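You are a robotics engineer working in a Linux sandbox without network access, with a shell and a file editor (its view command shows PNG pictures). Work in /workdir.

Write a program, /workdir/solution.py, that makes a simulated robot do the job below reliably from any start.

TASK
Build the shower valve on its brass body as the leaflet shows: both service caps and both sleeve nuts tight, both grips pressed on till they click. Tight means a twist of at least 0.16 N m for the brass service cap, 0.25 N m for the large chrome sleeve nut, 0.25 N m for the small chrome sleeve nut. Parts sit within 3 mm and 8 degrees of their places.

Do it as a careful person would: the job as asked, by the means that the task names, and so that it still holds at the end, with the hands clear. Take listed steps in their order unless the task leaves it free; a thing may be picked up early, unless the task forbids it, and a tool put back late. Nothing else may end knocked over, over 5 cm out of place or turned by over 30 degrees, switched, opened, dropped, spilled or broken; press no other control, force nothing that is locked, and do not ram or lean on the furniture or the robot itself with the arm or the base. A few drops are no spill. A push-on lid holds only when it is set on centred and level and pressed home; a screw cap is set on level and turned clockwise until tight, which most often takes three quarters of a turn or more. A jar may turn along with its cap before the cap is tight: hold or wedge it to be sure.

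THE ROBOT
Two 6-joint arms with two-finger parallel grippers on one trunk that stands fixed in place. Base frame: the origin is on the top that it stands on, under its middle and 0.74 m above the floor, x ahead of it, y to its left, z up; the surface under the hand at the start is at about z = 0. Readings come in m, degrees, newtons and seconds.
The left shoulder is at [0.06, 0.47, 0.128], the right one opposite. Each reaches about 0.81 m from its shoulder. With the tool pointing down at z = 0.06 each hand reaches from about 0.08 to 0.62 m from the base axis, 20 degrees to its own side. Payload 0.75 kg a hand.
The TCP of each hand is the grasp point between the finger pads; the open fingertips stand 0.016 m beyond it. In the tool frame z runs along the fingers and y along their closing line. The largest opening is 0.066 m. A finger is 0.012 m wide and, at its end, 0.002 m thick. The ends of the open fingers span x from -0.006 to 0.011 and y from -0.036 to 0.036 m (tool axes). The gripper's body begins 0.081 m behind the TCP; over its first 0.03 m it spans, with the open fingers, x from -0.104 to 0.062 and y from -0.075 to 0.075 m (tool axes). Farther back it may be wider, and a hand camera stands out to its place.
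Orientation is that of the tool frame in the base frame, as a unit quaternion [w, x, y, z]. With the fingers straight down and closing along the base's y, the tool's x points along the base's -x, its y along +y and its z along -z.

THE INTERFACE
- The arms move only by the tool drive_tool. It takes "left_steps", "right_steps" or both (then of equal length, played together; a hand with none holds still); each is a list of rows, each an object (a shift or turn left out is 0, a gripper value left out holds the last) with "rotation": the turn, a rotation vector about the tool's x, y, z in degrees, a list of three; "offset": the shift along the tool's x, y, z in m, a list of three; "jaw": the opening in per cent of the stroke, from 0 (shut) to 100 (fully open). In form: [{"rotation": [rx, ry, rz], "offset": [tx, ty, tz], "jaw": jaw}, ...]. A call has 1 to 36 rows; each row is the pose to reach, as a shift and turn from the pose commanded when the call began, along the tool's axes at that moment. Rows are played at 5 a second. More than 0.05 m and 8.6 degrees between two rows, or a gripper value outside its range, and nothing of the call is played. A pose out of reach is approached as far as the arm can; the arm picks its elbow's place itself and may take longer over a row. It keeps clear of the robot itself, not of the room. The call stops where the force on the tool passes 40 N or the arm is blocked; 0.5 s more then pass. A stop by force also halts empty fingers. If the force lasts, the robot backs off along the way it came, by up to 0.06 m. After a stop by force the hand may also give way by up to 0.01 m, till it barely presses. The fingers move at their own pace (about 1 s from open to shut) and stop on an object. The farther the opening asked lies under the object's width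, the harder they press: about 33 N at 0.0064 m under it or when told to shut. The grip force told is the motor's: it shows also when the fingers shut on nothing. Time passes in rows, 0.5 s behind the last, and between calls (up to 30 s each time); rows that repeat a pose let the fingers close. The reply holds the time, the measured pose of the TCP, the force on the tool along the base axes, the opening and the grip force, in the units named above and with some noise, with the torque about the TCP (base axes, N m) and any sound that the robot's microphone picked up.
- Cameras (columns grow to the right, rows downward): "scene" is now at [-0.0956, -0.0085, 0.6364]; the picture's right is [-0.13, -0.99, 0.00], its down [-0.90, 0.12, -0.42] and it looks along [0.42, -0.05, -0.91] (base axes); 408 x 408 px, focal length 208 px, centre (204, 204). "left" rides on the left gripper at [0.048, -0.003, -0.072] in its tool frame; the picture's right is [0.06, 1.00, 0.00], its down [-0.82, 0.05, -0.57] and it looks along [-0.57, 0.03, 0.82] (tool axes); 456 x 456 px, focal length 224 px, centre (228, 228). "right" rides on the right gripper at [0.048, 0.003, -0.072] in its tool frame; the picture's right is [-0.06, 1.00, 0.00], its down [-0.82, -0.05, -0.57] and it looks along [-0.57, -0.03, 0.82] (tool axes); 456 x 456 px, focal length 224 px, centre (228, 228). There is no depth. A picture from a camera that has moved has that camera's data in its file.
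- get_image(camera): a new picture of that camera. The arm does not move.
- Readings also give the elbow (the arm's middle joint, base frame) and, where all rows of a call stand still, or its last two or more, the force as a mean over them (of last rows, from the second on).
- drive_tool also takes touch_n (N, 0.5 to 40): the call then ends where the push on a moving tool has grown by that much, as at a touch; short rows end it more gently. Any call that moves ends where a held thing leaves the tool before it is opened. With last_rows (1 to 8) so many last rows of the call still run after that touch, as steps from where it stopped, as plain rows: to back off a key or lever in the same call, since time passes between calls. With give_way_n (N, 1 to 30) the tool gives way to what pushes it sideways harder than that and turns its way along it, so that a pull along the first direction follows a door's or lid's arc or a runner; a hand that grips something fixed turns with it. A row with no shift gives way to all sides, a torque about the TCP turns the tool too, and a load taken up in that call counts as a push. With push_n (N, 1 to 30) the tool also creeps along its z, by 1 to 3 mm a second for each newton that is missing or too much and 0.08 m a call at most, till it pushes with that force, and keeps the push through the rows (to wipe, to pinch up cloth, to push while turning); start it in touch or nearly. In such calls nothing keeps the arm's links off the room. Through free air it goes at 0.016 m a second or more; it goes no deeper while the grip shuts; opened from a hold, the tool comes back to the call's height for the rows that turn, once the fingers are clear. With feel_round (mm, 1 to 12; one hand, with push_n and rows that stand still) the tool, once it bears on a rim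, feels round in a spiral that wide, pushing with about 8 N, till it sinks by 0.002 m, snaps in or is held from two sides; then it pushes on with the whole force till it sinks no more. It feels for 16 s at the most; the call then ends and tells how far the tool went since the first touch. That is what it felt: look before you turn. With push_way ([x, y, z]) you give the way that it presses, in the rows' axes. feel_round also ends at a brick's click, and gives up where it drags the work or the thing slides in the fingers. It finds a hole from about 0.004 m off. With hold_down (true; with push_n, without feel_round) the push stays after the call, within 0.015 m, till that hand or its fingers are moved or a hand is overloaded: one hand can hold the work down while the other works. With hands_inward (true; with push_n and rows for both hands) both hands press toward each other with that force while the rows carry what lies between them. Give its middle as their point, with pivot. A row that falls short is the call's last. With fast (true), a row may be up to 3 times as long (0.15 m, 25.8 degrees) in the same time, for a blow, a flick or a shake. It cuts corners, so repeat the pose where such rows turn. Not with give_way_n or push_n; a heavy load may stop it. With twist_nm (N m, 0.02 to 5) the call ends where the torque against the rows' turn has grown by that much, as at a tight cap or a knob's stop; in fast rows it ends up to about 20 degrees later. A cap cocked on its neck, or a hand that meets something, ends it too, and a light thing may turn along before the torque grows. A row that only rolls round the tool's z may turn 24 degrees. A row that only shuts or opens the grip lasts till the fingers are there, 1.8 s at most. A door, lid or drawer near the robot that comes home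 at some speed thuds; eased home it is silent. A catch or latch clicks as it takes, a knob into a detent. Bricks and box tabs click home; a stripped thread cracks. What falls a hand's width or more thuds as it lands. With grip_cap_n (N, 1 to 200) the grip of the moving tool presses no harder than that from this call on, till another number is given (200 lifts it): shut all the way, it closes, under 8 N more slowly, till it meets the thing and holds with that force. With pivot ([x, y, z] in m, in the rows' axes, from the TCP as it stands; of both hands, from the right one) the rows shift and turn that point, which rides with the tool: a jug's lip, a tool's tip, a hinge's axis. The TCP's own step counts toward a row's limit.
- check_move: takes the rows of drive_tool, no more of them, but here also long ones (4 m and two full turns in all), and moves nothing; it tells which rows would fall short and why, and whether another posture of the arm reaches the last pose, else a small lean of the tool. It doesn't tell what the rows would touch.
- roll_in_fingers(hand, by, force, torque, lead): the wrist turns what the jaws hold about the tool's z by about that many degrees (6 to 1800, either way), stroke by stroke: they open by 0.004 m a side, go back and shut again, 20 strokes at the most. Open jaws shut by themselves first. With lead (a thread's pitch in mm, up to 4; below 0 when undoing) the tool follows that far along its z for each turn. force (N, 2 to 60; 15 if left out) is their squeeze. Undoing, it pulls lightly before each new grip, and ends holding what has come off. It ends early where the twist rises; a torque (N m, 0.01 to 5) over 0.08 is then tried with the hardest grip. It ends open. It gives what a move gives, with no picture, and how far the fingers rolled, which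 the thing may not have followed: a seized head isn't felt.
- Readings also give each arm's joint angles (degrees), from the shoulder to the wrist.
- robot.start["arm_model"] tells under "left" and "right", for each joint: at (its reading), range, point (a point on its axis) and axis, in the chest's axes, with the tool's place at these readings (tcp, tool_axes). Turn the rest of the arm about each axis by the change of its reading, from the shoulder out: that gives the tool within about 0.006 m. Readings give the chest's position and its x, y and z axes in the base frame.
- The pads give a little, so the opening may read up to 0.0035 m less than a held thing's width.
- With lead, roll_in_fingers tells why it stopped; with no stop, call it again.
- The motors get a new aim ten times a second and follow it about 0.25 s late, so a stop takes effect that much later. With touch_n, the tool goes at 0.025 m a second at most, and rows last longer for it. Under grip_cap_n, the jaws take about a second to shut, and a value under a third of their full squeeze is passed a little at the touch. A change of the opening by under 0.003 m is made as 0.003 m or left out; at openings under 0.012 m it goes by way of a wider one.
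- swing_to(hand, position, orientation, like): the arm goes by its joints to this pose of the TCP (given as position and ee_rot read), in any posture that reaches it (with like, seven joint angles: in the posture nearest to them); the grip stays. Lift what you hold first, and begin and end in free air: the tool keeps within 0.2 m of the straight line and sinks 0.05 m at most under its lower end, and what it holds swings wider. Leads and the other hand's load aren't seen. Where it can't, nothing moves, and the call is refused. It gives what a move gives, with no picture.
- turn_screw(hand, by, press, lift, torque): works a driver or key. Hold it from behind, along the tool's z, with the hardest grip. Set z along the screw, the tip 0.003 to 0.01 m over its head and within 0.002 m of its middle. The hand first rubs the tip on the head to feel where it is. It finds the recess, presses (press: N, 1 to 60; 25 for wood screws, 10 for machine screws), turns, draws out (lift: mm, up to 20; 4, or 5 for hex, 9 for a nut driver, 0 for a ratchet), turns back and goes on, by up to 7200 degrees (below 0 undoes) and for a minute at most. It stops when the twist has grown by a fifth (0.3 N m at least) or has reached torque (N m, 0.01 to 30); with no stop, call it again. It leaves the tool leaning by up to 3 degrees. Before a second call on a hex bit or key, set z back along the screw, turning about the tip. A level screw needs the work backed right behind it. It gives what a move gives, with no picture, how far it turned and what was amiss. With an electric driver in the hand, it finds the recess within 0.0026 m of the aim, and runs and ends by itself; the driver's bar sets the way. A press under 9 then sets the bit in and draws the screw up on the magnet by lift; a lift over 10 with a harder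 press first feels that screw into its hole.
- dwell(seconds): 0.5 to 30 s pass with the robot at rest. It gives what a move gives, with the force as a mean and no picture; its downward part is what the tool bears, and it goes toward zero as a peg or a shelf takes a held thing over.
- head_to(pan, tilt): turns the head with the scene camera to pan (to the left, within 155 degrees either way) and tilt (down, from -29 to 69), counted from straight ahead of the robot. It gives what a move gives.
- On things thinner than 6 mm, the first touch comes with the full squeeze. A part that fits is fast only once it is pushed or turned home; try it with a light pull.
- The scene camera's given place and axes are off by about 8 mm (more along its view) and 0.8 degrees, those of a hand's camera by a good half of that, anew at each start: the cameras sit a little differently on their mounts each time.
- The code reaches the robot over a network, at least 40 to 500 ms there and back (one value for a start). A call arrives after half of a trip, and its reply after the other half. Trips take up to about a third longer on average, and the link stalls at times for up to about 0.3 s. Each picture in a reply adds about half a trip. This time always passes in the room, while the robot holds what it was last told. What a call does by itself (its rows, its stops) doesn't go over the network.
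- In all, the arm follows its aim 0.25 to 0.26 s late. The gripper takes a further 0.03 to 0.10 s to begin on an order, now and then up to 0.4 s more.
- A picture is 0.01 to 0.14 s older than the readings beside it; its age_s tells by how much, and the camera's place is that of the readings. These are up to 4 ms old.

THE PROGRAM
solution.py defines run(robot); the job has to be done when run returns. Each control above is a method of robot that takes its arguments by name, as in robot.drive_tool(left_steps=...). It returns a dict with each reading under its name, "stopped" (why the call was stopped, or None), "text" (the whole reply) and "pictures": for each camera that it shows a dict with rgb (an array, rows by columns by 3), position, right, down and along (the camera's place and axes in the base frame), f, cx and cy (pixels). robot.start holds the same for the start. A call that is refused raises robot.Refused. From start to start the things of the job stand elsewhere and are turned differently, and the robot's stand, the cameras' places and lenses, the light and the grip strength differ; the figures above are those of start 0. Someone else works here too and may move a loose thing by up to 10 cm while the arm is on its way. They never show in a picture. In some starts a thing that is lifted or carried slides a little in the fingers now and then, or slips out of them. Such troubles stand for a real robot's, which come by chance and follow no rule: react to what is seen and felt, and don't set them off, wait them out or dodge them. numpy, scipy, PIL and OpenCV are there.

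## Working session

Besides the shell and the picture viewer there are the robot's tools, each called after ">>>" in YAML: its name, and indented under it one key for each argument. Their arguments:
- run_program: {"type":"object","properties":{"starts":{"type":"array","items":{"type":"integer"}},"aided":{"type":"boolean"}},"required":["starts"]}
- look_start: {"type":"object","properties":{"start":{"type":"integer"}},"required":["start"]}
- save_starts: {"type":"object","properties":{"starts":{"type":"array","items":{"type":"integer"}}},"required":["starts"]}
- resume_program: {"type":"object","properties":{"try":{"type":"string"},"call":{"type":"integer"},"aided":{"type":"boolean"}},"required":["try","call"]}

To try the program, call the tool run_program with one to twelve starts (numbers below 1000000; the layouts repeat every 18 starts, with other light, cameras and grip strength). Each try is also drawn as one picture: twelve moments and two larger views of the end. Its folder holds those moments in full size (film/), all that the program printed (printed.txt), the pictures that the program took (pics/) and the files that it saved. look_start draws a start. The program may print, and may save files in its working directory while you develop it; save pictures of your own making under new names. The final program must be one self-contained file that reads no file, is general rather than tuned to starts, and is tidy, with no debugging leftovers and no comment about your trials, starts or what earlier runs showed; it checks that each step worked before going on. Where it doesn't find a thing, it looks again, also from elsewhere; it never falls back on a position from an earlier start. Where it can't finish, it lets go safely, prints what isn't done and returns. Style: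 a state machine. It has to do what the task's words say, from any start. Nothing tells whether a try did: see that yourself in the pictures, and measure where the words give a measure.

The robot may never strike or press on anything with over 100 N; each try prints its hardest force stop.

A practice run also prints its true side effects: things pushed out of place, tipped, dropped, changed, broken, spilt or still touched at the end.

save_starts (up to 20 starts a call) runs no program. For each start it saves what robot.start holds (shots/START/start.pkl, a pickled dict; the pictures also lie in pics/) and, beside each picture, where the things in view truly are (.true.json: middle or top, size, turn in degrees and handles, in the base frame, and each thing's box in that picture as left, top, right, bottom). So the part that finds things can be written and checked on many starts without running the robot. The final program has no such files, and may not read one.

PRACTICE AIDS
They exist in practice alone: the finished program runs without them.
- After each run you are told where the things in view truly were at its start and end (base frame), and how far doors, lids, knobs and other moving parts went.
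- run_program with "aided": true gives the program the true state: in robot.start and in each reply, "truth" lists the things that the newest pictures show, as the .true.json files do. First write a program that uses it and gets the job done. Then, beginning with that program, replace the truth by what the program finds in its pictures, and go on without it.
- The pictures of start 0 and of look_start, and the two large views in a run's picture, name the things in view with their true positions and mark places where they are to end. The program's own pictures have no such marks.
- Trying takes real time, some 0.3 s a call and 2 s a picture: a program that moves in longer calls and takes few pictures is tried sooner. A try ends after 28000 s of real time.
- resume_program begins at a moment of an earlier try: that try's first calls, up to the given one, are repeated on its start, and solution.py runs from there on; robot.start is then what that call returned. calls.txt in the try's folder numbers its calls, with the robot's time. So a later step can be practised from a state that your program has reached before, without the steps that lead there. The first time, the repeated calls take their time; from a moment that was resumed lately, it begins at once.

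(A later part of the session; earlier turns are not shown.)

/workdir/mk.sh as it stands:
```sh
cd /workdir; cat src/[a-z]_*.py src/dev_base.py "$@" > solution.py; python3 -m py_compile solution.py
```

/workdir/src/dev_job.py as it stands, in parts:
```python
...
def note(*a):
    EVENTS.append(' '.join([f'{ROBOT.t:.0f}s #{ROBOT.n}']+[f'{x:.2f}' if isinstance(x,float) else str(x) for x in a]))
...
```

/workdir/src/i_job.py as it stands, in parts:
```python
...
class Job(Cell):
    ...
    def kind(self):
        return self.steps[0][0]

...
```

View /workdir/v/pv.png

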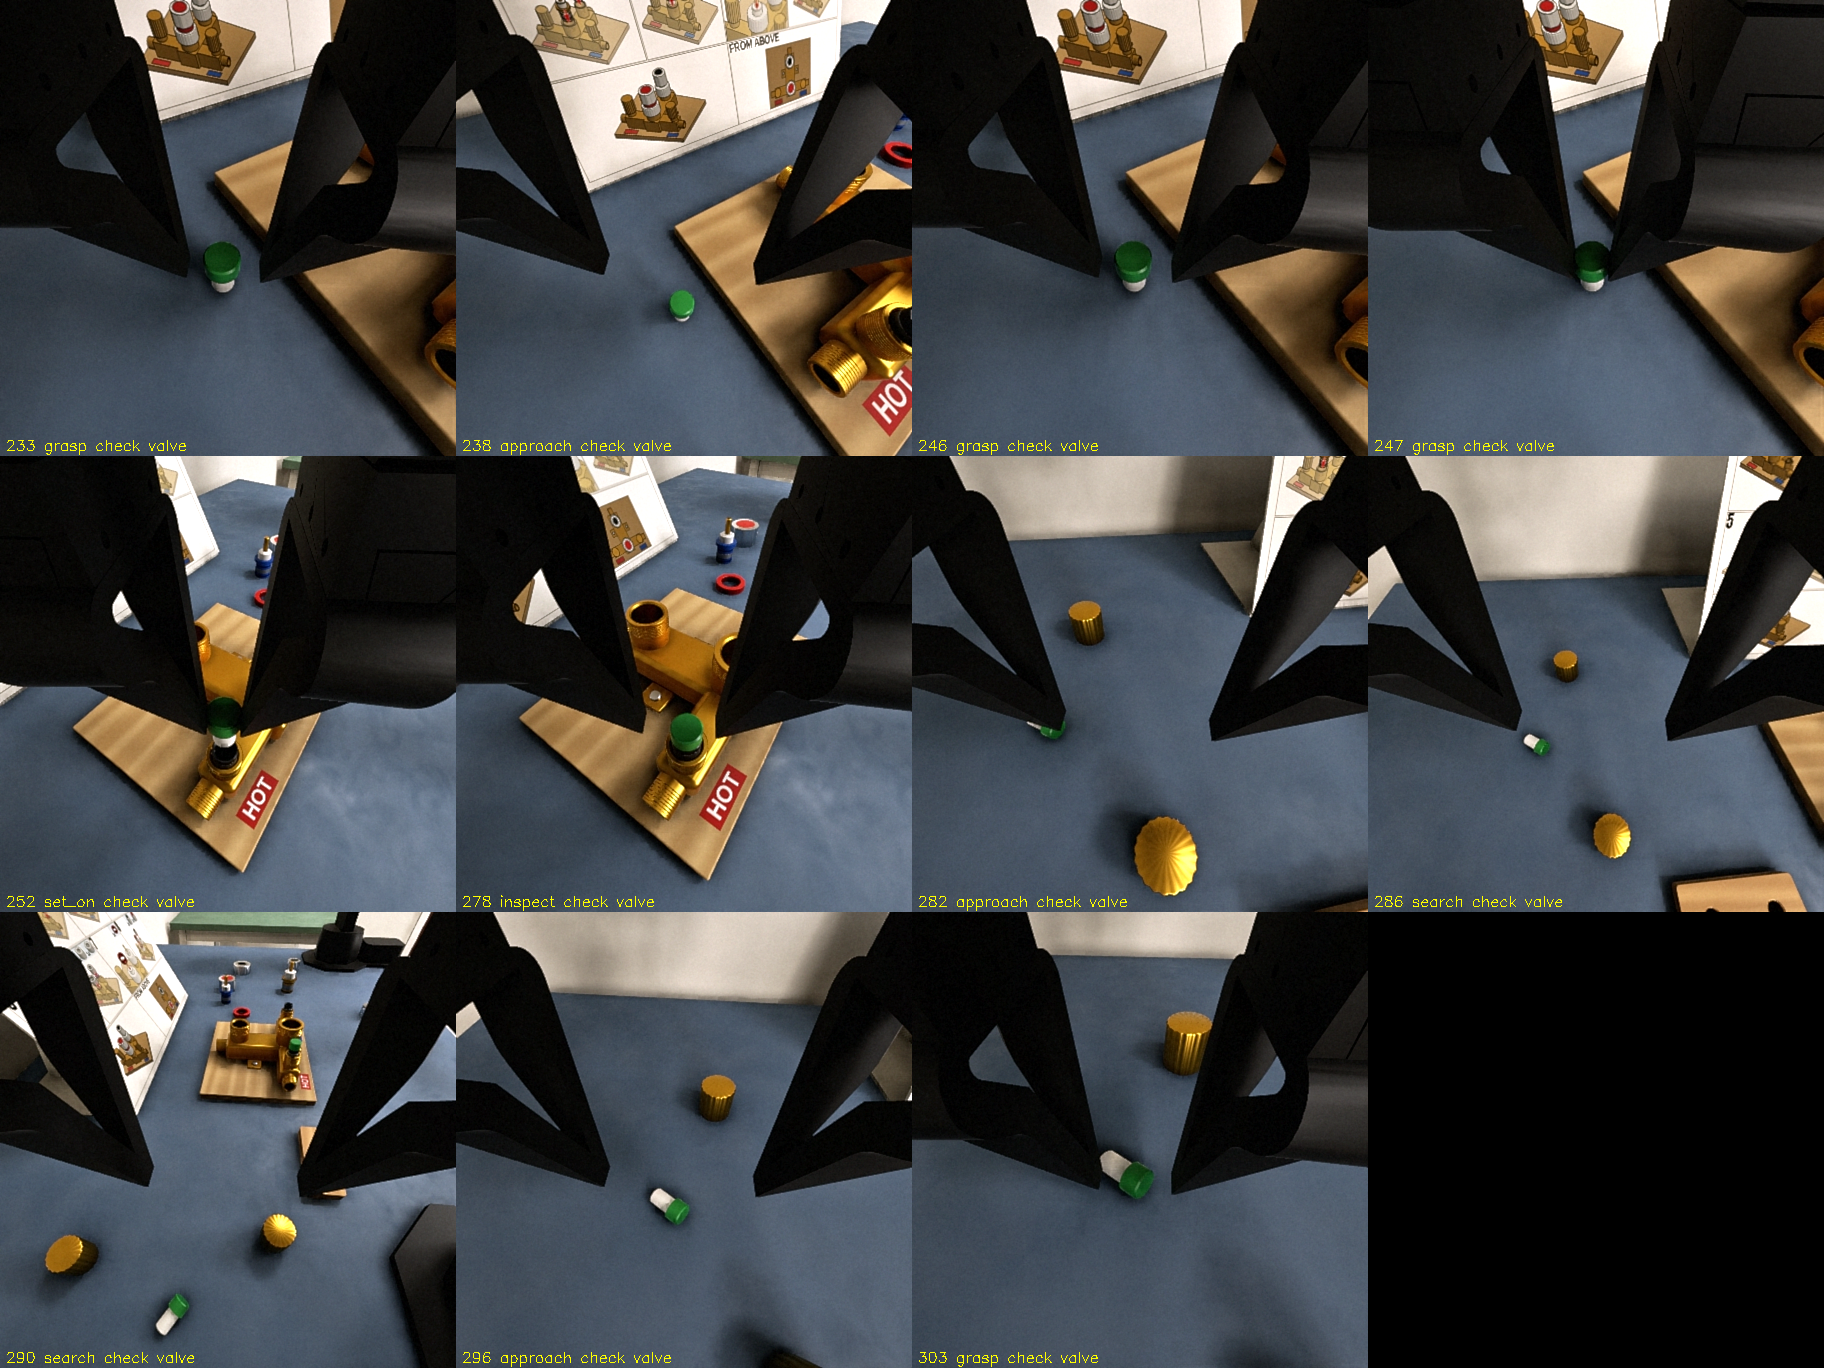

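```bash
cd /workdir; for s in 0 3; do echo == $s; grep -v '^[0-9]*s #[0-9]*  *\(F\|roll\)' runs/024_start$s/events.txt | grep 'approach\|inhand\|!!' | sed 's/truth \[[^]]*\]//' | cut -c1-130; done
```

```text
== 0
120s #57 approach strainer left tilt 0 r 0.52 relay False
152s #68     tilt 1 foot 0.00 yaw -143.00 inhand [ 1.6 -0.3  0.1] tilt 0.3
158s #71     tilt 1 foot 80.00 yaw -131.00 inhand [ 1.4 -1.1 -0.5] tilt 0.4
182s #90 approach strainer right tilt 16 r 0.58 relay False
204s #101     tilt 0 foot 0.00 yaw 143.00 inhand [ 0.6  0.3 -0.2] tilt 0.1
210s #104     tilt 0 foot 79.00 yaw 154.00 inhand [0.5 0.7 0.2] tilt 0.4
232s #122 approach check valve left tilt 0 r 0.37 relay False
254s #133     tilt 0 foot 0.00 yaw 65.00 inhand [-0.5 -0.9  0.3] tilt 0.1
259s #136     tilt 0 foot 92.00 yaw 53.00 inhand [ 0.  -1.3  0.4] tilt 0.4
302s #168 approach check valve right tilt 0 r 0.40 relay False
324s #179     tilt 1 foot 0.00 yaw 84.00 inhand [-0.   0.1  0.3] tilt 0.3
328s #182     tilt 1 foot 91.00 yaw 71.00 inhand [-0.5  0.3 -0.6] tilt 0.4
355s #203 approach service cap left tilt 0 r 0.49 relay False
376s #214     tilt 0 foot 0.00 yaw -80.00 inhand [-0.5 -0.5 -0.1] tilt 0.2
382s #217     tilt 1 foot 98.00 yaw -104.00 inhand [ 0.5 -1.1  1.5] tilt 0.2
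503s #282 approach service cap left tilt 24 r 0.40 relay False
520s #292     tilt 0 foot 0.00 yaw -107.00 inhand [-1.7 -0.8  0.7] tilt 0.1
527s #295     tilt 0 foot 101.00 yaw -168.00 inhand [-1.  -0.9  0.9] tilt 0.2
649s #355 approach thermostat cartridge right tilt 0 r 0.42 relay False
665s #365     tilt 0 foot 0.00 yaw -110.00 inhand [ 0.6  1.1 -0.2] tilt 0.1
672s #368     tilt 0 foot 90.00 yaw -75.00 inhand [ 0.5  0.6 -0.9] tilt 0.2
708s #396 approach flow cartridge right tilt 16 r 0.21 relay False
726s #406     tilt 0 foot 0.00 yaw 128.00 inhand [ 2.1  0.7 -0.9] tilt 0.2
734s #409     tilt 0 foot 87.00 yaw -173.00 inhand [ 1.4  0.3 -2.9] tilt 0.3
766s #434 approach large nut right tilt 0 r 0.18 relay False
783s #444     tilt 0 foot 0.00 yaw -17.00 inhand [-0.2 -0.5 -0.9] tilt 0.1
790s #447     tilt 0 foot 128.00 yaw 18.00 inhand [-0.4  0.  -1.2] tilt 0.1
907s #502 approach small nut left tilt 16 r 0.58 relay False
924s #512     tilt 0 foot 0.00 yaw 178.00 inhand [-1.2 -0.7  0.4] tilt 0.1
929s #515     tilt 0 foot 115.00 yaw -171.00 inhand [-0.5 -1.7  0.3] tilt 0.2
1041s #569 approach stop ring left tilt 8 r 0.39 relay False
1062s #580     tilt 0 foot 0.00 yaw -92.00 inhand [-0.2 -0.2 -0.6] tilt 0.1
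1068s #583     tilt 0 foot 129.00 yaw -117.00 inhand [ 0.1 -1.1  0.5] tilt 0.2
1109s #613 approach temperature grip right tilt 8 r 0.27 relay False
1130s #624     tilt 0 foot 0.00 yaw 152.00 inhand [-0.3  0.  -0.2] tilt 0.2
1138s #627     tilt 1 foot 129.00 yaw -160.00 inhand [-0.7  0.3 -1.3] tilt 0.5
1166s #649 approach flow grip right tilt 16 r 0.30 relay False
1182s #659     tilt 0 foot 0.00 yaw -29.00 inhand [-0.1  0.9  0.1] tilt 0.3
1188s #662     tilt 0 foot 122.00 yaw -54.00 inhand [-0.2  0.3 -0.9] tilt 0.3
== 3
131s #59 approach strainer left tilt 0 r 0.20 relay False
157s #70     tilt 0 foot 0.00 yaw 21.00 inhand [-0.8  1.2 -0. ] tilt 0.1
164s #73     tilt 0 foot 78.00 yaw -28.00 inhand [-1.1 -0.1  1.5] tilt 0.1
189s #92 approach strainer left tilt 16 r 0.27 relay False
205s #102     tilt 0 foot 0.00 yaw 155.00 inhand [-0.6  0.8  0.4] tilt 0.1
213s #105     tilt 1 foot 76.00 yaw 107.00 inhand [-0.5 -0.5  1.7] tilt 0.4
238s #124 approach check valve left tilt 0 r 0.40 relay False
255s #134     tilt 1 foot 0.00 yaw -130.00 inhand [-0.4  0.  -0.1] tilt 0.1
261s #137     tilt 1 foot 91.00 yaw -166.00 inhand [-1.1  0.1  0.1] tilt 0.1
286s #156 approach check valve left tilt 16 r 0.44 relay False
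302s #166     tilt 0 foot 0.00 yaw -24.00 inhand [-1.3 -0.1  0.7] tilt 0.2
308s #169     tilt 1 foot 90.00 yaw -48.00 inhand [-1.2  0.7  0.6] tilt 0.5
332s #187 approach service cap left tilt 0 r 0.33 relay False
350s #197     tilt 0 foot 0.00 yaw 59.00 inhand [-0.5  0.9 -0.1] tilt 0.2
356s #200     tilt 0 foot 100.00 yaw 10.00 inhand [-0.8  0.3  0.7] tilt 0.2
461s #251 approach service cap left tilt 16 r 0.49 relay False
478s #261     tilt 0 foot 0.00 yaw -22.00 inhand [-0.9  0.4  0.3] tilt 0.2
484s #264     tilt 0 foot 101.00 yaw -46.00 inhand [-0.9  0.6  0.1] tilt 0.1
593s #317 approach thermostat cartridge right tilt 24 r 0.38 relay False
610s #327     tilt 0 foot 0.00 yaw -137.00 inhand [ 1.8  0.7 -0.2] tilt 0.2
617s #330     tilt 1 foot 89.00 yaw -113.00 inhand [ 1.4 -0.8 -0.2] tilt 0.1
650s #354 approach flow cartridge right tilt 32 r 0.61 relay False
666s #364     tilt 0 foot 0.00 yaw -154.00 inhand [0.5 0.6 0. ] tilt 0.2
672s #367     tilt 0 foot 84.00 yaw -142.00 inhand [ 0.9 -0.5 -1.3] tilt 0.3
704s #391 approach large nut right tilt 24 r 0.24 relay False
721s #401     tilt 0 foot 0.00 yaw -93.00 inhand [ 1.8  2.1 -0.2] tilt 0.2
728s #404     tilt 0 foot 127.00 yaw -114.00 inhand [ 0.5  0.1 -0.3] tilt 0.2
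854s #462 approach small nut right tilt 24 r 0.25 relay False
876s #473     tilt 0 foot 0.00 yaw -103.00 inhand [ 2.8 -0.5 -1.1] tilt 0.1
883s #476     tilt 0 foot 120.00 yaw -92.00 inhand [ 1.7  0.  -0.5] tilt 0.5
1007s #531 approach stop ring left tilt 0 r 0.49 relay False
1022s #539 !! it is not between the fingers
1023s #540 approach stop ring left tilt 0 r 0.49 relay False
1037s #550     tilt 0 foot 0.00 yaw -124.00 inhand [-0.3  0.3 -0.6] tilt 0.2
1044s #553     tilt 1 foot 127.00 yaw -170.00 inhand [-0.4 -0.4 -0.1] tilt 0.4
1073s #574 approach temperature grip right tilt 24 r 0.43 relay False
1096s #585     tilt 0 foot 0.00 yaw -180.00 inhand [ 0.6 -0.  -0.1] tilt 0.0
1102s #588     tilt 0 foot 128.00 yaw -168.00 inhand [ 0.4 -0.3 -1.3] tilt 0.1
1126s #606 approach flow grip right tilt 32 r 0.48 relay False
1143s #616     tilt 0 foot 0.00 yaw 35.00 inhand [ 1.  -0.1 -0.3] tilt 0.2
1151s #619     tilt 0 foot 121.00 yaw 95.00 inhand [ 0.9 -0.1 -0.4] tilt 0.3
```

```bash
cd /workdir; awk '/set_on thermostat/,/approach large/' runs/024_start3/events.txt | cut -c1-130
```

```text
617s #329 set_on thermostat cartridge right
617s #330    truth [0.302, 0.048, 0.122] tilt 1 foot 89.00 yaw -113.00 inhand [ 1.4 -0.8 -0.2] tilt 0.1
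626s #336       F0 z72.8 xy-0.2,1.0 aim0.0,0.0,71.8 read[0.4, 0.3, 2.7]  
627s #337       F0 z69.7 xy-0.1,1.2 aim0.0,0.0,68.8 read[-0.3, 0.6, 1.9]  
628s #338       F0 z68.4 xy0.6,1.6 aim0.0,0.0,66.7 read[1.9, 2.6, 7.6]  
630s #339       F0 z68.1 xy1.0,2.3 aim0.0,0.0,64.4 read[1.9, 4.0, 8.1]  
631s #340       F8 z64.7 xy0.8,1.2 aim0.0,0.0,64.1 read[2.3, 2.5, 10.1]  
632s #341       F8 z64.4 xy0.8,1.2 aim0.0,0.0,60.7 read[1.4, 1.4, 11.8]  
634s #342       F15 z63.3 xy0.8,0.9 aim0.0,0.0,60.4 read[0.9, 0.5, 17.7]  
635s #343       F22 z54.6 xy-0.8,-1.7 aim0.0,0.0,59.3 read[2.7, 4.0, 18.8]  
637s #344       F20 z51.1 xy-0.4,-1.1 aim0.0,0.0,50.6 read[0.4, 3.2, 22.4]  
638s #345       F20 z50.3 xy-0.2,-1.0 aim0.0,0.0,47.1 read[0.6, 0.3, 22.5]  
639s #346       F27 z49.1 xy-0.6,-0.7 aim0.0,0.0,46.3 read[1.2, 2.1, 28.7]  
641s #347       F27 z48.7 xy-0.6,-0.7 aim0.0,0.0,45.1 read[1.8, 0.7, 30.1]  
642s #348       F30 z47.3 xy-0.4,-0.8 aim0.0,0.0,44.7 read[-2.1, -6.2, 25.8]  
643s #349       F30 z47.0 xy-0.3,-0.7 aim0.0,0.0,43.3 read[2.0, 3.2, 31.7]  
645s #350       F30 z46.8 xy-0.3,-0.7 aim0.0,0.0,43.0 read[-0.2, 1.9, 29.6]  
646s #351       F0 z45.5 xy0.3,-0.4 aim0.0,0.0,43.0 read[0.6, -1.1, 8.2]  
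650s #353 inspect thermostat cartridge right
650s #354    truth [0.305, 0.049, 0.081] tilt 2 foot 47.00 yaw -110.00
650s #354 next_step thermostat cartridge right
650s #354 choose flow cartridge right
650s #354 approach flow cartridge right tilt 32 r 0.61 relay False
654s #356 grasp flow cartridge right
664s #362    truth [0.468, -0.006, 0.029] tilt 0 foot 0.00 yaw -154.00
666s #364    truth [0.468, -0.006, 0.029] tilt 0 foot 0.00 yaw -154.00 inhand [0.5 0.6 0. ] tilt 0.2
669s #365 carry flow cartridge right
672s #366 set_on flow cartridge right
672s #367    truth [0.389, 0.049, 0.113] tilt 0 foot 84.00 yaw -142.00 inhand [ 0.9 -0.5 -1.3] tilt 0.3
680s #373       F0 z67.5 xy1.2,-0.8 aim0.0,0.0,67.5 read[-0.3, 1.0, 3.0]  
681s #374       F0 z65.1 xy1.6,0.3 aim0.0,0.0,63.5 read[0.3, -0.7, 5.7]  
683s #375       F0 z65.0 xy2.2,1.4 aim0.0,0.0,61.1 read[0.9, 1.8, 9.2]  
684s #376       F8 z60.8 xy1.1,0.5 aim0.0,0.0,61.0 read[1.3, 2.6, 10.7]  
686s #377       F7 z60.7 xy1.2,0.6 aim0.0,0.0,56.8 read[-0.5, -0.1, 14.4]  
687s #378       F15 z56.0 xy0.8,0.6 aim0.0,0.0,56.7 read[2.5, 3.6, 16.3]  
688s #379       F14 z53.2 xy0.5,-0.2 aim0.0,0.0,52.0 read[2.1, 3.3, 18.3]  
690s #380       F14 z50.7 xy0.4,-0.0 aim0.0,0.0,49.2 read[3.5, 5.5, 17.4]  
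691s #381       F14 z48.6 xy0.4,0.0 aim0.0,0.0,46.7 read[3.2, 3.2, 18.2]  
692s #382       F14 z46.0 xy0.4,0.2 aim0.0,0.0,44.6 read[3.1, 4.5, 17.8]  
694s #383       F14 z41.5 xy0.5,-0.2 aim0.0,0.0,42.0 read[1.8, 2.4, 19.5]  
695s #384       F14 z41.2 xy0.7,0.5 aim0.0,0.0,37.5 read[3.4, 4.6, 22.1]  
696s #385       F22 z40.8 xy0.6,1.0 aim0.0,0.0,37.2 read[0.9, 2.6, 26.0]  
698s #386       F29 z40.6 xy0.6,1.0 aim0.0,0.0,36.8 read[2.9, 4.3, 33.2]  
699s #387       F30 z40.5 xy0.6,1.1 aim0.0,0.0,36.6 read[3.5, 7.1, 38.5]  
700s #388       F0 z40.9 xy0.9,0.9 aim0.0,0.0,36.6 read[-2.7, -3.1, 10.1]  
704s #390 inspect flow cartridge right
704s #391    truth [0.39, 0.05, 0.072] tilt 0 foot 43.00 yaw -142.00
704s #391 next_step flow cartridge right
704s #391 choose large nut right
704s #391 approach large nut right tilt 24 r 0.24 relay False
```

```bash
cd /workdir; cat > src/dev_skip.py <<'E'
def job_run(self):
    state = self.survey
    while state is not None:
        try:
            state = state()
        except Trouble as trouble:
            print(f"{self.kind.name}, {state.__name__}: {trouble}")
            self.setbacks += 1
            state = self.recover
            if self.setbacks > 3 or self.searches >= 3:
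                print('SKIP'); note('SKIP')
                if self.held is not None: return
                self.scene.unfitted[self.kind] -= 1
                state = self.next_step
Job.run = job_run
E
sh mk.sh src/dev_job.py src/dev_skip.py
```

```text
(no output)
```

>>> run_program:
  starts: [1,2,4,5,7,8,10,11,12,13,14,17]
  aided: true

```text
start 1: the program ran to its end; ended at 1335 s after 674 calls; force stops 0; side effects: none; picture: runs/025_start1/film.png
truly, at the start (base frame, m): mesh strainer middle [0.35, 0.331, 0.015], turned -165.0 degrees; green check valve middle [0.449, 0.327, 0.014], turned -89.0 degrees; mesh strainer middle [0.397, 0.325, 0.015], turned 117.0 degrees; green check valve middle [0.338, 0.254, 0.014], turned -116.0 degrees; thermostat cartridge middle [0.368, -0.144, 0.033], turned 9.0 degrees; flow cartridge middle [0.129, -0.099, 0.029], turned 126.0 degrees; red stop ring middle [0.177, 0.155, 0.005], turned 14.0 degrees; brass service cap middle [0.147, 0.339, 0.017], turned 14.0 degrees; brass service cap middle [0.484, 0.178, 0.017], turned 87.0 degrees; large chrome sleeve nut middle [0.474, -0.096, 0.011], turned 127.0 degrees; temperature grip middle [0.375, -0.26, 0.014], turned -107.0 degrees; small chrome sleeve nut middle [0.192, 0.085, 0.011], turned 38.0 degrees; flow grip middle [0.39, -0.381, 0.014], turned -178.0 degrees; check valve holder middle [0.27, 0.27, 0.007], turned -90.0 degrees; leaflet middle [0.645, 0.026, 0.133], turned -87.0 degrees
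truly, at the end (base frame, m): thermostat cartridge middle [0.305, 0.05, 0.076], turned 22.0 degrees; flow cartridge middle [0.39, 0.05, 0.072], turned 162.0 degrees; red stop ring middle [0.305, 0.051, 0.085], turned 18.0 degrees; brass service cap middle [0.305, 0.12, 0.069], turned 31.0 degrees; brass service cap middle [0.305, -0.02, 0.069], turned 74.0 degrees; large chrome sleeve nut middle [0.305, 0.05, 0.069], turned 107.0 degrees; temperature grip middle [0.305, 0.05, 0.104], turned -84.0 degrees; small chrome sleeve nut middle [0.39, 0.05, 0.065], turned 63.0 degrees; flow grip middle [0.39, 0.05, 0.096], turned -130.0 degrees; check valve holder middle [0.27, 0.27, 0.007], turned -90.0 degrees
service cap, approach: it is not where it was
service cap: 1094 degrees, 0.33 N m
service cap, approach: it is not where it was
service cap: 1079 degrees, 0.33 N m
large nut: 1102 degrees, 0.46 N m
small nut: 1096 degrees, 0.45 N m
left 0 t 1334.7 calls 674 pics 89 cpu 37

start 2: the program ran to its end; ended at 1247 s after 693 calls; force stops 0; side effects: none; picture: runs/025_start2/film.png
truly, at the start (base frame, m): mesh strainer middle [0.438, 0.126, 0.015], turned -104.0 degrees; mesh strainer middle [0.164, 0.151, 0.015], turned -87.0 degrees; green check valve middle [0.325, 0.417, 0.014], turned 136.0 degrees; thermostat cartridge middle [0.426, 0.055, 0.033], turned -178.0 degrees; flow cartridge middle [0.183, -0.332, 0.029], turned -46.0 degrees; red stop ring middle [0.315, 0.231, 0.005], turned 26.0 degrees; brass service cap middle [0.142, 0.272, 0.017], turned 62.0 degrees; brass service cap middle [0.474, 0.225, 0.017], turned -39.0 degrees; large chrome sleeve nut middle [0.301, -0.186, 0.011], turned -146.0 degrees; temperature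 grip middle [0.451, -0.306, 0.014], turned 159.0 degrees; small chrome sleeve nut middle [0.358, -0.309, 0.011], turned 145.0 degrees; flow grip middle [0.293, -0.387, 0.014], turned 9.0 degrees; check valve holder middle [0.22, 0.22, 0.007], turned -90.0 degrees; leaflet middle [0.605, -0.076, 0.133], turned -91.0 degrees
truly, at the end (base frame, m): thermostat cartridge middle [0.255, 0.0, 0.076], turned 161.0 degrees; flow cartridge middle [0.34, 0.0, 0.072], turned -36.0 degrees; red stop ring middle [0.255, -0.001, 0.085], turned 3.0 degrees; brass service cap middle [0.255, -0.07, 0.069], turned 74.0 degrees; brass service cap middle [0.255, 0.07, 0.069], turned -55.0 degrees; large chrome sleeve nut middle [0.255, 0.0, 0.069], turned -126.0 degrees; temperature grip middle [0.255, 0.0, 0.104], turned -153.0 degrees; small chrome sleeve nut middle [0.3, -0.238, 0.022], turned 74.0 degrees; flow grip middle [0.34, 0.0, 0.096], turned 46.0 degrees; check valve holder middle [0.22, 0.22, 0.007], turned -90.0 degrees
service cap, approach: it is not where it was
service cap: 1081 degrees, 0.33 N m
service cap: 1079 degrees, 0.31 N m
large nut: 1088 degrees, 0.65 N m
STOP 922.9 stopped in row 13 (right hand): the held thing left the tool; the comm
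small nut, carry: the right hand was stopped: stopped in row 13 (right hand): the held thing left the tool; the commanded pose is now the measured one
small nut, search: it was not found
small nut, search: it was not found
SKIP
left 0 t 1247.1 calls 693 pics 120 cpu 39

start 4: the program ran to its end; ended at 1178 s after 669 calls; force stops 0; side effects: none; picture: runs/025_start4/film.png
truly, at the start (base frame, m): mesh strainer middle [0.506, 0.209, 0.015], turned -163.0 degrees; green check valve middle [0.238, 0.087, 0.014], turned 47.0 degrees; mesh strainer middle [0.51, 0.01, 0.015], turned 142.0 degrees; green check valve middle [0.336, 0.326, 0.014], turned 170.0 degrees; thermostat cartridge middle [0.155, -0.346, 0.033], turned 174.0 degrees; flow cartridge middle [0.327, -0.093, 0.029], turned -62.0 degrees; red stop ring middle [0.583, 0.343, 0.005], turned -2.0 degrees; brass service cap middle [0.132, 0.143, 0.017], turned 37.0 degrees; brass service cap middle [0.463, 0.199, 0.017], turned -173.0 degrees; large chrome sleeve nut middle [0.31, -0.174, 0.011], turned -45.0 degrees; temperature grip middle [0.415, -0.116, 0.014], turned -126.0 degrees; small chrome sleeve nut middle [0.487, -0.301, 0.011], turned -112.0 degrees; flow grip middle [0.092, 0.003, 0.014], turned -29.0 degrees; check valve holder middle [0.27, 0.27, 0.007], turned -90.0 degrees; leaflet middle [0.659, 0.018, 0.133], turned -90.0 degrees
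truly, at the end (base frame, m): red stop ring middle [0.306, 0.049, 0.085], turned -49.0 degrees; brass service cap middle [0.305, -0.02, 0.069], turned 55.0 degrees; brass service cap middle [0.305, 0.12, 0.069], turned -177.0 degrees; large chrome sleeve nut middle [0.305, 0.05, 0.069], turned -38.0 degrees; temperature grip middle [0.305, 0.05, 0.104], turned -114.0 degrees; small chrome sleeve nut middle [0.39, 0.05, 0.065], turned -62.0 degrees; flow grip middle [0.39, 0.05, 0.096], turned 91.0 degrees; check valve holder middle [0.27, 0.27, 0.007], turned -90.0 degrees
service cap: 1077 degrees, 0.32 N m
service cap: 1073 degrees, 0.31 N m
large nut, grasp: it is not between the fingers
large nut, grasp: it is not between the fingers
large nut: 1097 degrees, 0.47 N m
small nut, grasp: the fingers are [4.21 0.76 0.57] mm off
small nut: 1087 degrees, 0.45 N m
left 0 t 1178.0 calls 669 pics 93 cpu 37

start 5: the program ran to its end; ended at 1101 s after 666 calls; force stops 0; side effects: none; picture: runs/025_start5/film.png
truly, at the start (base frame, m): green check valve middle [0.384, 0.269, 0.014], turned 156.0 degrees; green check valve middle [0.365, 0.225, 0.014], turned -34.0 degrees; thermostat cartridge middle [0.085, 0.048, 0.033], turned -85.0 degrees; flow cartridge middle [0.363, 0.018, 0.029], turned 47.0 degrees; red stop ring middle [0.182, 0.356, 0.005], turned -61.0 degrees; brass service cap middle [0.065, 0.253, 0.017], turned 126.0 degrees; brass service cap middle [0.228, 0.157, 0.017], turned -20.0 degrees; large chrome sleeve nut middle [0.356, -0.395, 0.011], turned -26.0 degrees; temperature grip middle [0.341, -0.182, 0.014], turned 29.0 degrees; small chrome sleeve nut middle [0.174, -0.199, 0.011], turned -55.0 degrees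; flow grip middle [0.255, -0.3, 0.014], turned -86.0 degrees; leaflet middle [0.542, 0.02, 0.133], turned -90.0 degrees; check valve holder middle [0.17, 0.22, 0.007], turned -90.0 degrees
truly, at the end (base frame, m): thermostat cartridge middle [0.205, 0.0, 0.076], turned -49.0 degrees; flow cartridge middle [0.29, 0.0, 0.072], turned -3.0 degrees; red stop ring middle [0.204, 0.0, 0.085], turned -86.0 degrees; brass service cap middle [0.205, -0.07, 0.069], turned 143.0 degrees; brass service cap middle [0.205, 0.07, 0.069], turned -19.0 degrees; large chrome sleeve nut middle [0.205, 0.0, 0.069], turned 29.0 degrees; temperature grip middle [0.205, 0.0, 0.104], turned 54.0 degrees; small chrome sleeve nut middle [0.29, 0.0, 0.065], turned -71.0 degrees; flow grip middle [0.29, 0.0, 0.096], turned -63.0 degrees; check valve holder middle [0.17, 0.22, 0.007], turned -90.0 degrees
service cap, approach: it is not where it was
service cap: 1071 degrees, 0.37 N m
service cap: 1078 degrees, 0.34 N m
large nut: 1103 degrees, 0.52 N m
small nut: 1078 degrees, 0.47 N m
left 0 t 1100.7 calls 666 pics 88 cpu 34

start 7: the program ran to its end; ended at 1307 s after 669 calls; force stops 0; side effects: none; picture: runs/025_start7/film.png
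truly, at the start (base frame, m): mesh strainer middle [0.195, 0.056, 0.015], turned -109.0 degrees; green check valve middle [0.32, 0.339, 0.014], turned -103.0 degrees; thermostat cartridge middle [0.41, -0.277, 0.033], turned 138.0 degrees; flow cartridge middle [0.201, -0.339, 0.029], turned 151.0 degrees; brass service cap middle [0.416, 0.338, 0.017], turned -95.0 degrees; brass service cap middle [0.355, 0.238, 0.017], turned -163.0 degrees; large chrome sleeve nut middle [0.279, -0.117, 0.011], turned -154.0 degrees; temperature grip middle [0.352, -0.162, 0.014], turned -179.0 degrees; small chrome sleeve nut middle [0.179, -0.188, 0.011], turned 101.0 degrees; flow grip middle [0.552, -0.387, 0.014], turned 3.0 degrees; check valve holder middle [0.27, 0.27, 0.007], turned -90.0 degrees; leaflet middle [0.649, 0.05, 0.133], turned -90.0 degrees
truly, at the end (base frame, m): thermostat cartridge middle [0.305, 0.05, 0.076], turned 174.0 degrees; flow cartridge middle [0.39, 0.05, 0.072], turned -41.0 degrees; red stop ring middle [0.471, 0.003, 0.005], turned -92.0 degrees; brass service cap middle [0.305, 0.12, 0.069], turned -126.0 degrees; brass service cap middle [0.305, -0.02, 0.069], turned 177.0 degrees; large chrome sleeve nut middle [0.305, 0.05, 0.069], turned -158.0 degrees; temperature grip middle [0.305, 0.05, 0.104], turned -168.0 degrees; small chrome sleeve nut middle [0.39, 0.05, 0.065], turned 118.0 degrees; flow grip middle [0.39, 0.05, 0.096], turned 62.0 degrees; check valve holder middle [0.27, 0.27, 0.007], turned -90.0 degrees
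strainer, approach: it is not where it was
service cap: 1073 degrees, 0.35 N m
service cap: 1068 degrees, 0.37 N m
large nut: 1098 degrees, 0.50 N m
small nut: 1100 degrees, 0.46 N m
stop ring, search: it was not found
stop ring, choose: no hand can take it
stop ring, choose: no hand can take it
stop ring, choose: no hand can take it
SKIP
left 0 t 1306.5 calls 669 pics 107 cpu 37

start 8: the program ran to its end; ended at 1208 s after 708 calls; force stops 1, the hardest at 40 N; side effects: none; picture: runs/025_start8/film.png
truly, at the start (base frame, m): mesh strainer middle [0.189, 0.191, 0.015], turned -81.0 degrees; green check valve middle [0.469, 0.104, 0.014], turned 113.0 degrees; mesh strainer middle [0.449, 0.577, 0.015], turned -2.0 degrees; green check valve middle [0.312, -0.027, 0.014], turned -70.0 degrees; thermostat cartridge middle [0.166, -0.146, 0.033], turned 84.0 degrees; flow cartridge middle [0.306, -0.353, 0.029], turned -154.0 degrees; red stop ring middle [0.393, 0.317, 0.005], turned 160.0 degrees; brass service cap middle [0.29, 0.516, 0.017], turned -167.0 degrees; brass service cap middle [0.487, 0.508, 0.017], turned 140.0 degrees; large chrome sleeve nut middle [0.25, -0.067, 0.011], turned 83.0 degrees; temperature grip middle [0.485, -0.006, 0.014], turned -33.0 degrees; small chrome sleeve nut middle [0.378, -0.07, 0.011], turned -116.0 degrees; flow grip middle [0.338, -0.22, 0.014], turned 42.0 degrees; check valve holder middle [0.27, 0.37, 0.007], turned -90.0 degrees; leaflet middle [0.655, 0.121, 0.133], turned -92.0 degrees
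truly, at the end (base frame, m): flow cartridge middle [0.39, 0.15, 0.072], turned -58.0 degrees; brass service cap middle [0.305, 0.08, 0.069], turned 138.0 degrees; brass service cap middle [0.305, 0.22, 0.069], turned 95.0 degrees; large chrome sleeve nut middle [0.305, 0.15, 0.069], turned 101.0 degrees; temperature grip middle [0.305, 0.15, 0.104], turned -33.0 degrees; small chrome sleeve nut middle [0.39, 0.15, 0.065], turned -95.0 degrees; flow grip middle [0.116, -0.003, 0.014], turned 92.0 degrees; check valve holder middle [0.27, 0.37, 0.007], turned -90.0 degrees
service cap: 1072 degrees, 0.36 N m
service cap: 1077 degrees, 0.31 N m
STOP 676.6 stopped in row 3 (left hand): the force on the tool passed its limit a
large nut: 1087 degrees, 0.45 N m
small nut: 1083 degrees, 0.45 N m
flow grip, approach: it is not where it was
flow grip, approach: it is not where it was
flow grip, approach: it is not where it was
flow grip, approach: it is not where it was
SKIP
left 0 t 1208.1 calls 708 pics 100 cpu 38

start 10: the program ran to its end; ended at 1388 s after 762 calls; force stops 0; side effects: none; picture: runs/025_start10/film.png
truly, at the start (base frame, m): mesh strainer middle [0.401, 0.241, 0.015], turned -83.0 degrees; mesh strainer middle [0.478, 0.255, 0.015], turned -16.0 degrees; green check valve middle [0.378, 0.094, 0.014], turned 98.0 degrees; thermostat cartridge middle [0.382, -0.251, 0.033], turned 7.0 degrees; flow cartridge middle [0.447, -0.187, 0.029], turned -175.0 degrees; red stop ring middle [0.453, 0.314, 0.005], turned 16.0 degrees; brass service cap middle [0.294, 0.278, 0.017], turned -107.0 degrees; brass service cap middle [0.307, 0.063, 0.017], turned 68.0 degrees; large chrome sleeve nut middle [0.324, -0.358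, 0.011], turned -122.0 degrees; temperature grip middle [0.182, -0.103, 0.014], turned -161.0 degrees; small chrome sleeve nut middle [0.219, -0.286, 0.011], turned 91.0 degrees; flow grip middle [0.196, -0.351, 0.014], turned -130.0 degrees; check valve holder middle [0.22, 0.12, 0.007], turned -90.0 degrees; leaflet middle [0.6, -0.025, 0.133], turned -93.0 degrees
truly, at the end (base frame, m): thermostat cartridge middle [0.255, -0.1, 0.076], turned 30.0 degrees; red stop ring middle [0.256, -0.099, 0.085], turned -67.0 degrees; brass service cap middle [0.255, -0.17, 0.069], turned -174.0 degrees; brass service cap middle [0.255, -0.03, 0.069], turned 70.0 degrees; large chrome sleeve nut middle [0.255, -0.1, 0.069], turned -91.0 degrees; temperature grip middle [0.255, -0.1, 0.104], turned -113.0 degrees; small chrome sleeve nut middle [0.34, -0.1, 0.065], turned 93.0 degrees; flow grip middle [0.34, -0.1, 0.096], turned -118.0 degrees; check valve holder middle [0.22, 0.12, 0.007], turned -90.0 degrees
service cap: 1087 degrees, 0.33 N m
service cap, approach: it is not where it was
service cap, grasp: it is not between the fingers
service cap: 1081 degrees, 0.32 N m
thermostat cartridge, grasp: it is not between the fingers
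large nut: 1092 degrees, 0.57 N m
small nut: 1080 degrees, 0.52 N m
left 0 t 1387.4 calls 762 pics 108 cpu 44

start 11: the program ran to its end; ended at 1321 s after 658 calls; force stops 0; side effects: none; picture: runs/025_start11/film.png
truly, at the start (base frame, m): green check valve middle [0.216, -0.102, 0.014], turned 131.0 degrees; mesh strainer middle [0.243, 0.051, 0.015], turned 118.0 degrees; thermostat cartridge middle [0.387, -0.371, 0.033], turned 69.0 degrees; flow cartridge middle [0.478, -0.005, 0.029], turned -33.0 degrees; red stop ring middle [0.34, 0.231, 0.005], turned -133.0 degrees; brass service cap middle [0.206, 0.15, 0.017], turned -16.0 degrees; brass service cap middle [0.41, 0.292, 0.017], turned -154.0 degrees; large chrome sleeve nut middle [0.561, -0.161, 0.011], turned 125.0 degrees; temperature grip middle [0.104, 0.018, 0.014], turned 17.0 degrees; small chrome sleeve nut middle [0.318, -0.14, 0.011], turned -90.0 degrees; flow grip middle [0.168, -0.302, 0.014], turned 4.0 degrees; check valve holder middle [0.27, 0.27, 0.007], turned -90.0 degrees; leaflet middle [0.64, 0.137, 0.133], turned -87.0 degrees
truly, at the end (base frame, m): brass service cap middle [0.305, 0.12, 0.069], turned -5.0 degrees; brass service cap middle [0.305, -0.02, 0.069], turned 175.0 degrees; large chrome sleeve nut middle [0.305, 0.05, 0.069], turned 141.0 degrees; temperature grip middle [0.305, 0.05, 0.104], turned 76.0 degrees; small chrome sleeve nut middle [0.39, 0.05, 0.065], turned -63.0 degrees; flow grip middle [0.121, 0.001, 0.014], turned 28.0 degrees; check valve holder middle [0.27, 0.27, 0.007], turned -90.0 degrees
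service cap, approach: it is not where it was
service cap: 1070 degrees, 0.33 N m
service cap: 1069 degrees, 0.34 N m
large nut: 1097 degrees, 0.46 N m
small nut: 1100 degrees, 0.47 N m
flow grip, approach: it is not where it was
flow grip, approach: it is not where it was
flow grip, approach: it is not where it was
flow grip, approach: it is not where it was
SKIP
left 0 t 1320.5 calls 658 pics 96 cpu 42

start 12: the program ran to its end; ended at 1224 s after 716 calls; force stops 0; side effects: none; picture: runs/025_start12/film.png
truly, at the start (base frame, m): mesh strainer middle [0.41, 0.366, 0.015], turned 170.0 degrees; mesh strainer middle [0.32, 0.075, 0.015], turned -92.0 degrees; thermostat cartridge middle [0.183, -0.37, 0.033], turned 49.0 degrees; flow cartridge middle [0.187, -0.061, 0.029], turned 171.0 degrees; red stop ring middle [0.19, 0.272, 0.005], turned -93.0 degrees; brass service cap middle [0.374, 0.089, 0.017], turned -168.0 degrees; brass service cap middle [0.287, 0.365, 0.017], turned -81.0 degrees; large chrome sleeve nut middle [0.402, -0.215, 0.011], turned 51.0 degrees; temperature grip middle [0.366, -0.405, 0.014], turned -67.0 degrees; small chrome sleeve nut middle [0.473, -0.049, 0.011], turned 56.0 degrees; flow grip middle [0.289, -0.466, 0.014], turned -170.0 degrees; check valve holder middle [0.27, 0.17, 0.007], turned -90.0 degrees; leaflet middle [0.647, 0.039, 0.133], turned -92.0 degrees
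truly, at the end (base frame, m): thermostat cartridge middle [0.305, -0.05, 0.076], turned 72.0 degrees; flow cartridge middle [0.39, -0.05, 0.072], turned 147.0 degrees; red stop ring middle [0.305, -0.05, 0.085], turned -93.0 degrees; brass service cap middle [0.305, -0.12, 0.069], turned -179.0 degrees; brass service cap middle [0.305, 0.02, 0.069], turned -106.0 degrees; large chrome sleeve nut middle [0.305, -0.05, 0.069], turned 68.0 degrees; temperature grip middle [0.305, -0.05, 0.104], turned -20.0 degrees; small chrome sleeve nut middle [0.39, -0.05, 0.065], turned 83.0 degrees; flow grip middle [0.39, -0.05, 0.096], turned -122.0 degrees; check valve holder middle [0.27, 0.17, 0.007], turned -90.0 degrees
service cap, grasp: it is not between the fingers
service cap: 1074 degrees, 0.34 N m
service cap, approach: it is not where it was
service cap: 1083 degrees, 0.32 N m
large nut: 1083 degrees, 0.62 N m
small nut: 1089 degrees, 0.47 N m
left 0 t 1223.9 calls 716 pics 98 cpu 42

start 13: the program ran to its end; ended at 1289 s after 724 calls; force stops 1, the hardest at 40 N; side effects: none; picture: runs/025_start13/film.png
truly, at the start (base frame, m): mesh strainer middle [0.353, -0.005, 0.015], turned 2.0 degrees; green check valve middle [0.362, 0.106, 0.014], turned 107.0 degrees; thermostat cartridge middle [0.296, -0.243, 0.033], turned -12.0 degrees; flow cartridge middle [0.338, -0.429, 0.029], turned -36.0 degrees; red stop ring middle [0.386, 0.167, 0.005], turned 146.0 degrees; brass service cap middle [0.276, 0.112, 0.017], turned 46.0 degrees; brass service cap middle [0.163, 0.311, 0.017], turned -26.0 degrees; large chrome sleeve nut middle [0.187, -0.241, 0.011], turned 178.0 degrees; temperature grip middle [0.074, -0.093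, 0.014], turned 158.0 degrees; small chrome sleeve nut middle [0.219, -0.336, 0.011], turned 160.0 degrees; flow grip middle [0.369, -0.146, 0.014], turned 160.0 degrees; check valve holder middle [0.188, 0.153, 0.007], turned -99.0 degrees; leaflet middle [0.555, -0.073, 0.133], turned -93.0 degrees
truly, at the end (base frame, m): thermostat cartridge middle [0.205, -0.05, 0.076], turned 13.0 degrees; flow cartridge middle [0.29, -0.05, 0.072], turned 10.0 degrees; red stop ring middle [0.205, -0.05, 0.085], turned 123.0 degrees; brass service cap middle [0.205, 0.02, 0.069], turned 41.0 degrees; brass service cap middle [0.205, -0.12, 0.069], turned -18.0 degrees; large chrome sleeve nut middle [0.205, -0.05, 0.069], turned -176.0 degrees; temperature grip middle [0.205, -0.05, 0.104], turned -128.0 degrees; small chrome sleeve nut middle [0.29, -0.05, 0.065], turned -165.0 degrees; flow grip middle [0.29, -0.05, 0.096], turned -139.0 degrees; check valve holder middle [0.188, 0.153, 0.007], turned -99.0 degrees
check valve, grasp: the fingers are [-2.09  0.72 -2.79] mm off
service cap, approach: it is not where it was
service cap, grasp: it is not between the fingers
service cap, grasp: it is not between the fingers
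service cap: 1069 degrees, 0.31 N m
service cap: 1086 degrees, 0.32 N m
thermostat cartridge, approach: it is not where it was
STOP 833.5 stopped in row 3 (right hand): the force on the tool passed its limit 
large nut: 1097 degrees, 0.45 N m
small nut, grasp: it is not between the fingers
small nut: 1078 degrees, 0.53 N m
left 0 t 1289.4 calls 724 pics 102 cpu 46

start 14: the program ran to its end; ended at 1282 s after 733 calls; force stops 1, the hardest at 40 N; side effects: none; picture: runs/025_start14/film.png
truly, at the start (base frame, m): mesh strainer middle [0.295, 0.152, 0.015], turned 170.0 degrees; mesh strainer middle [0.407, 0.323, 0.015], turned 177.0 degrees; green check valve middle [0.438, 0.13, 0.014], turned 25.0 degrees; thermostat cartridge middle [0.152, -0.179, 0.033], turned 110.0 degrees; flow cartridge middle [0.13, -0.069, 0.029], turned 140.0 degrees; red stop ring middle [0.118, 0.333, 0.005], turned 154.0 degrees; brass service cap middle [0.572, 0.205, 0.017], turned 145.0 degrees; brass service cap middle [0.181, 0.009, 0.017], turned 153.0 degrees; large chrome sleeve nut middle [0.272, -0.297, 0.011], turned -132.0 degrees; temperature grip middle [0.304, -0.167, 0.014], turned -107.0 degrees; small chrome sleeve nut middle [0.352, -0.246, 0.011], turned -170.0 degrees; flow grip middle [0.405, -0.37, 0.014], turned -166.0 degrees; check valve holder middle [0.22, 0.22, 0.007], turned -90.0 degrees; leaflet middle [0.583, -0.064, 0.133], turned -87.0 degrees
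truly, at the end (base frame, m): thermostat cartridge middle [0.255, 0.0, 0.076], turned 110.0 degrees; flow cartridge middle [0.148, -0.095, 0.016], turned 116.0 degrees; red stop ring middle [0.255, 0.0, 0.085], turned -16.0 degrees; brass service cap middle [0.255, -0.07, 0.069], turned 128.0 degrees; brass service cap middle [0.255, 0.07, 0.069], turned 125.0 degrees; large chrome sleeve nut middle [0.255, 0.0, 0.069], turned -100.0 degrees; temperature grip middle [0.255, 0.0, 0.104], turned -94.0 degrees; small chrome sleeve nut middle [0.34, 0.0, 0.065], turned -141.0 degrees; flow grip middle [0.341, -0.001, 0.09], turned -118.0 degrees; check valve holder middle [0.22, 0.22, 0.007], turned -90.0 degrees
service cap, grasp: it is not between the fingers
service cap: 1079 degrees, 0.31 N m
service cap: 1086 degrees, 0.31 N m
STOP 661.1 stopped in row 3 (right hand): the force on the tool passed its limit 
STOP 684.7 stopped in row 6 (right hand): the held thing left the tool; the comma
flow cartridge, carry: the right hand was stopped: stopped in row 6 (right hand): the held thing left the tool; the commanded pose is now the measured one
flow cartridge, search: it was not found
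flow cartridge, search: it was not found
SKIP
large nut: 1091 degrees, 0.57 N m
small nut: 1081 degrees, 0.41 N m
left 0 t 1281.5 calls 733 pics 123 cpu 46

start 17: the program ran to its end; ended at 1149 s after 664 calls; force stops 0; side effects: none; picture: runs/025_start17/film.png
truly, at the start (base frame, m): mesh strainer middle [0.465, 0.044, 0.015], turned 65.0 degrees; green check valve middle [0.21, 0.056, 0.014], turned 39.0 degrees; mesh strainer middle [0.378, 0.096, 0.015], turned 101.0 degrees; thermostat cartridge middle [0.242, -0.425, 0.033], turned 69.0 degrees; flow cartridge middle [0.444, -0.398, 0.029], turned -117.0 degrees; red stop ring middle [0.473, -0.167, 0.005], turned 71.0 degrees; brass service cap middle [0.394, 0.166, 0.017], turned -85.0 degrees; brass service cap middle [0.239, 0.333, 0.017], turned 66.0 degrees; large chrome sleeve nut middle [0.126, -0.147, 0.011], turned -86.0 degrees; temperature grip middle [0.373, -0.283, 0.014], turned -161.0 degrees; small chrome sleeve nut middle [0.203, -0.219, 0.011], turned 140.0 degrees; flow grip middle [0.3, -0.199, 0.014], turned -67.0 degrees; check valve holder middle [0.27, 0.17, 0.007], turned -90.0 degrees; leaflet middle [0.634, -0.107, 0.133], turned -84.0 degrees
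truly, at the end (base frame, m): thermostat cartridge middle [0.305, -0.05, 0.076], turned 117.0 degrees; brass service cap middle [0.305, 0.02, 0.069], turned -94.0 degrees; brass service cap middle [0.305, -0.12, 0.069], turned 3.0 degrees; large chrome sleeve nut middle [0.305, -0.05, 0.069], turned -110.0 degrees; temperature grip middle [0.305, -0.05, 0.104], turned -137.0 degrees; small chrome sleeve nut middle [0.39, -0.05, 0.065], turned 128.0 degrees; flow grip middle [0.39, -0.05, 0.096], turned -79.0 degrees; check valve holder middle [0.27, 0.17, 0.007], turned -90.0 degrees
service cap: 1094 degrees, 0.32 N m
service cap: 1082 degrees, 0.38 N m
large nut: 1109 degrees, 0.45 N m
small nut: 1075 degrees, 0.50 N m
left 0 t 1149.2 calls 664 pics 91 cpu 37
```

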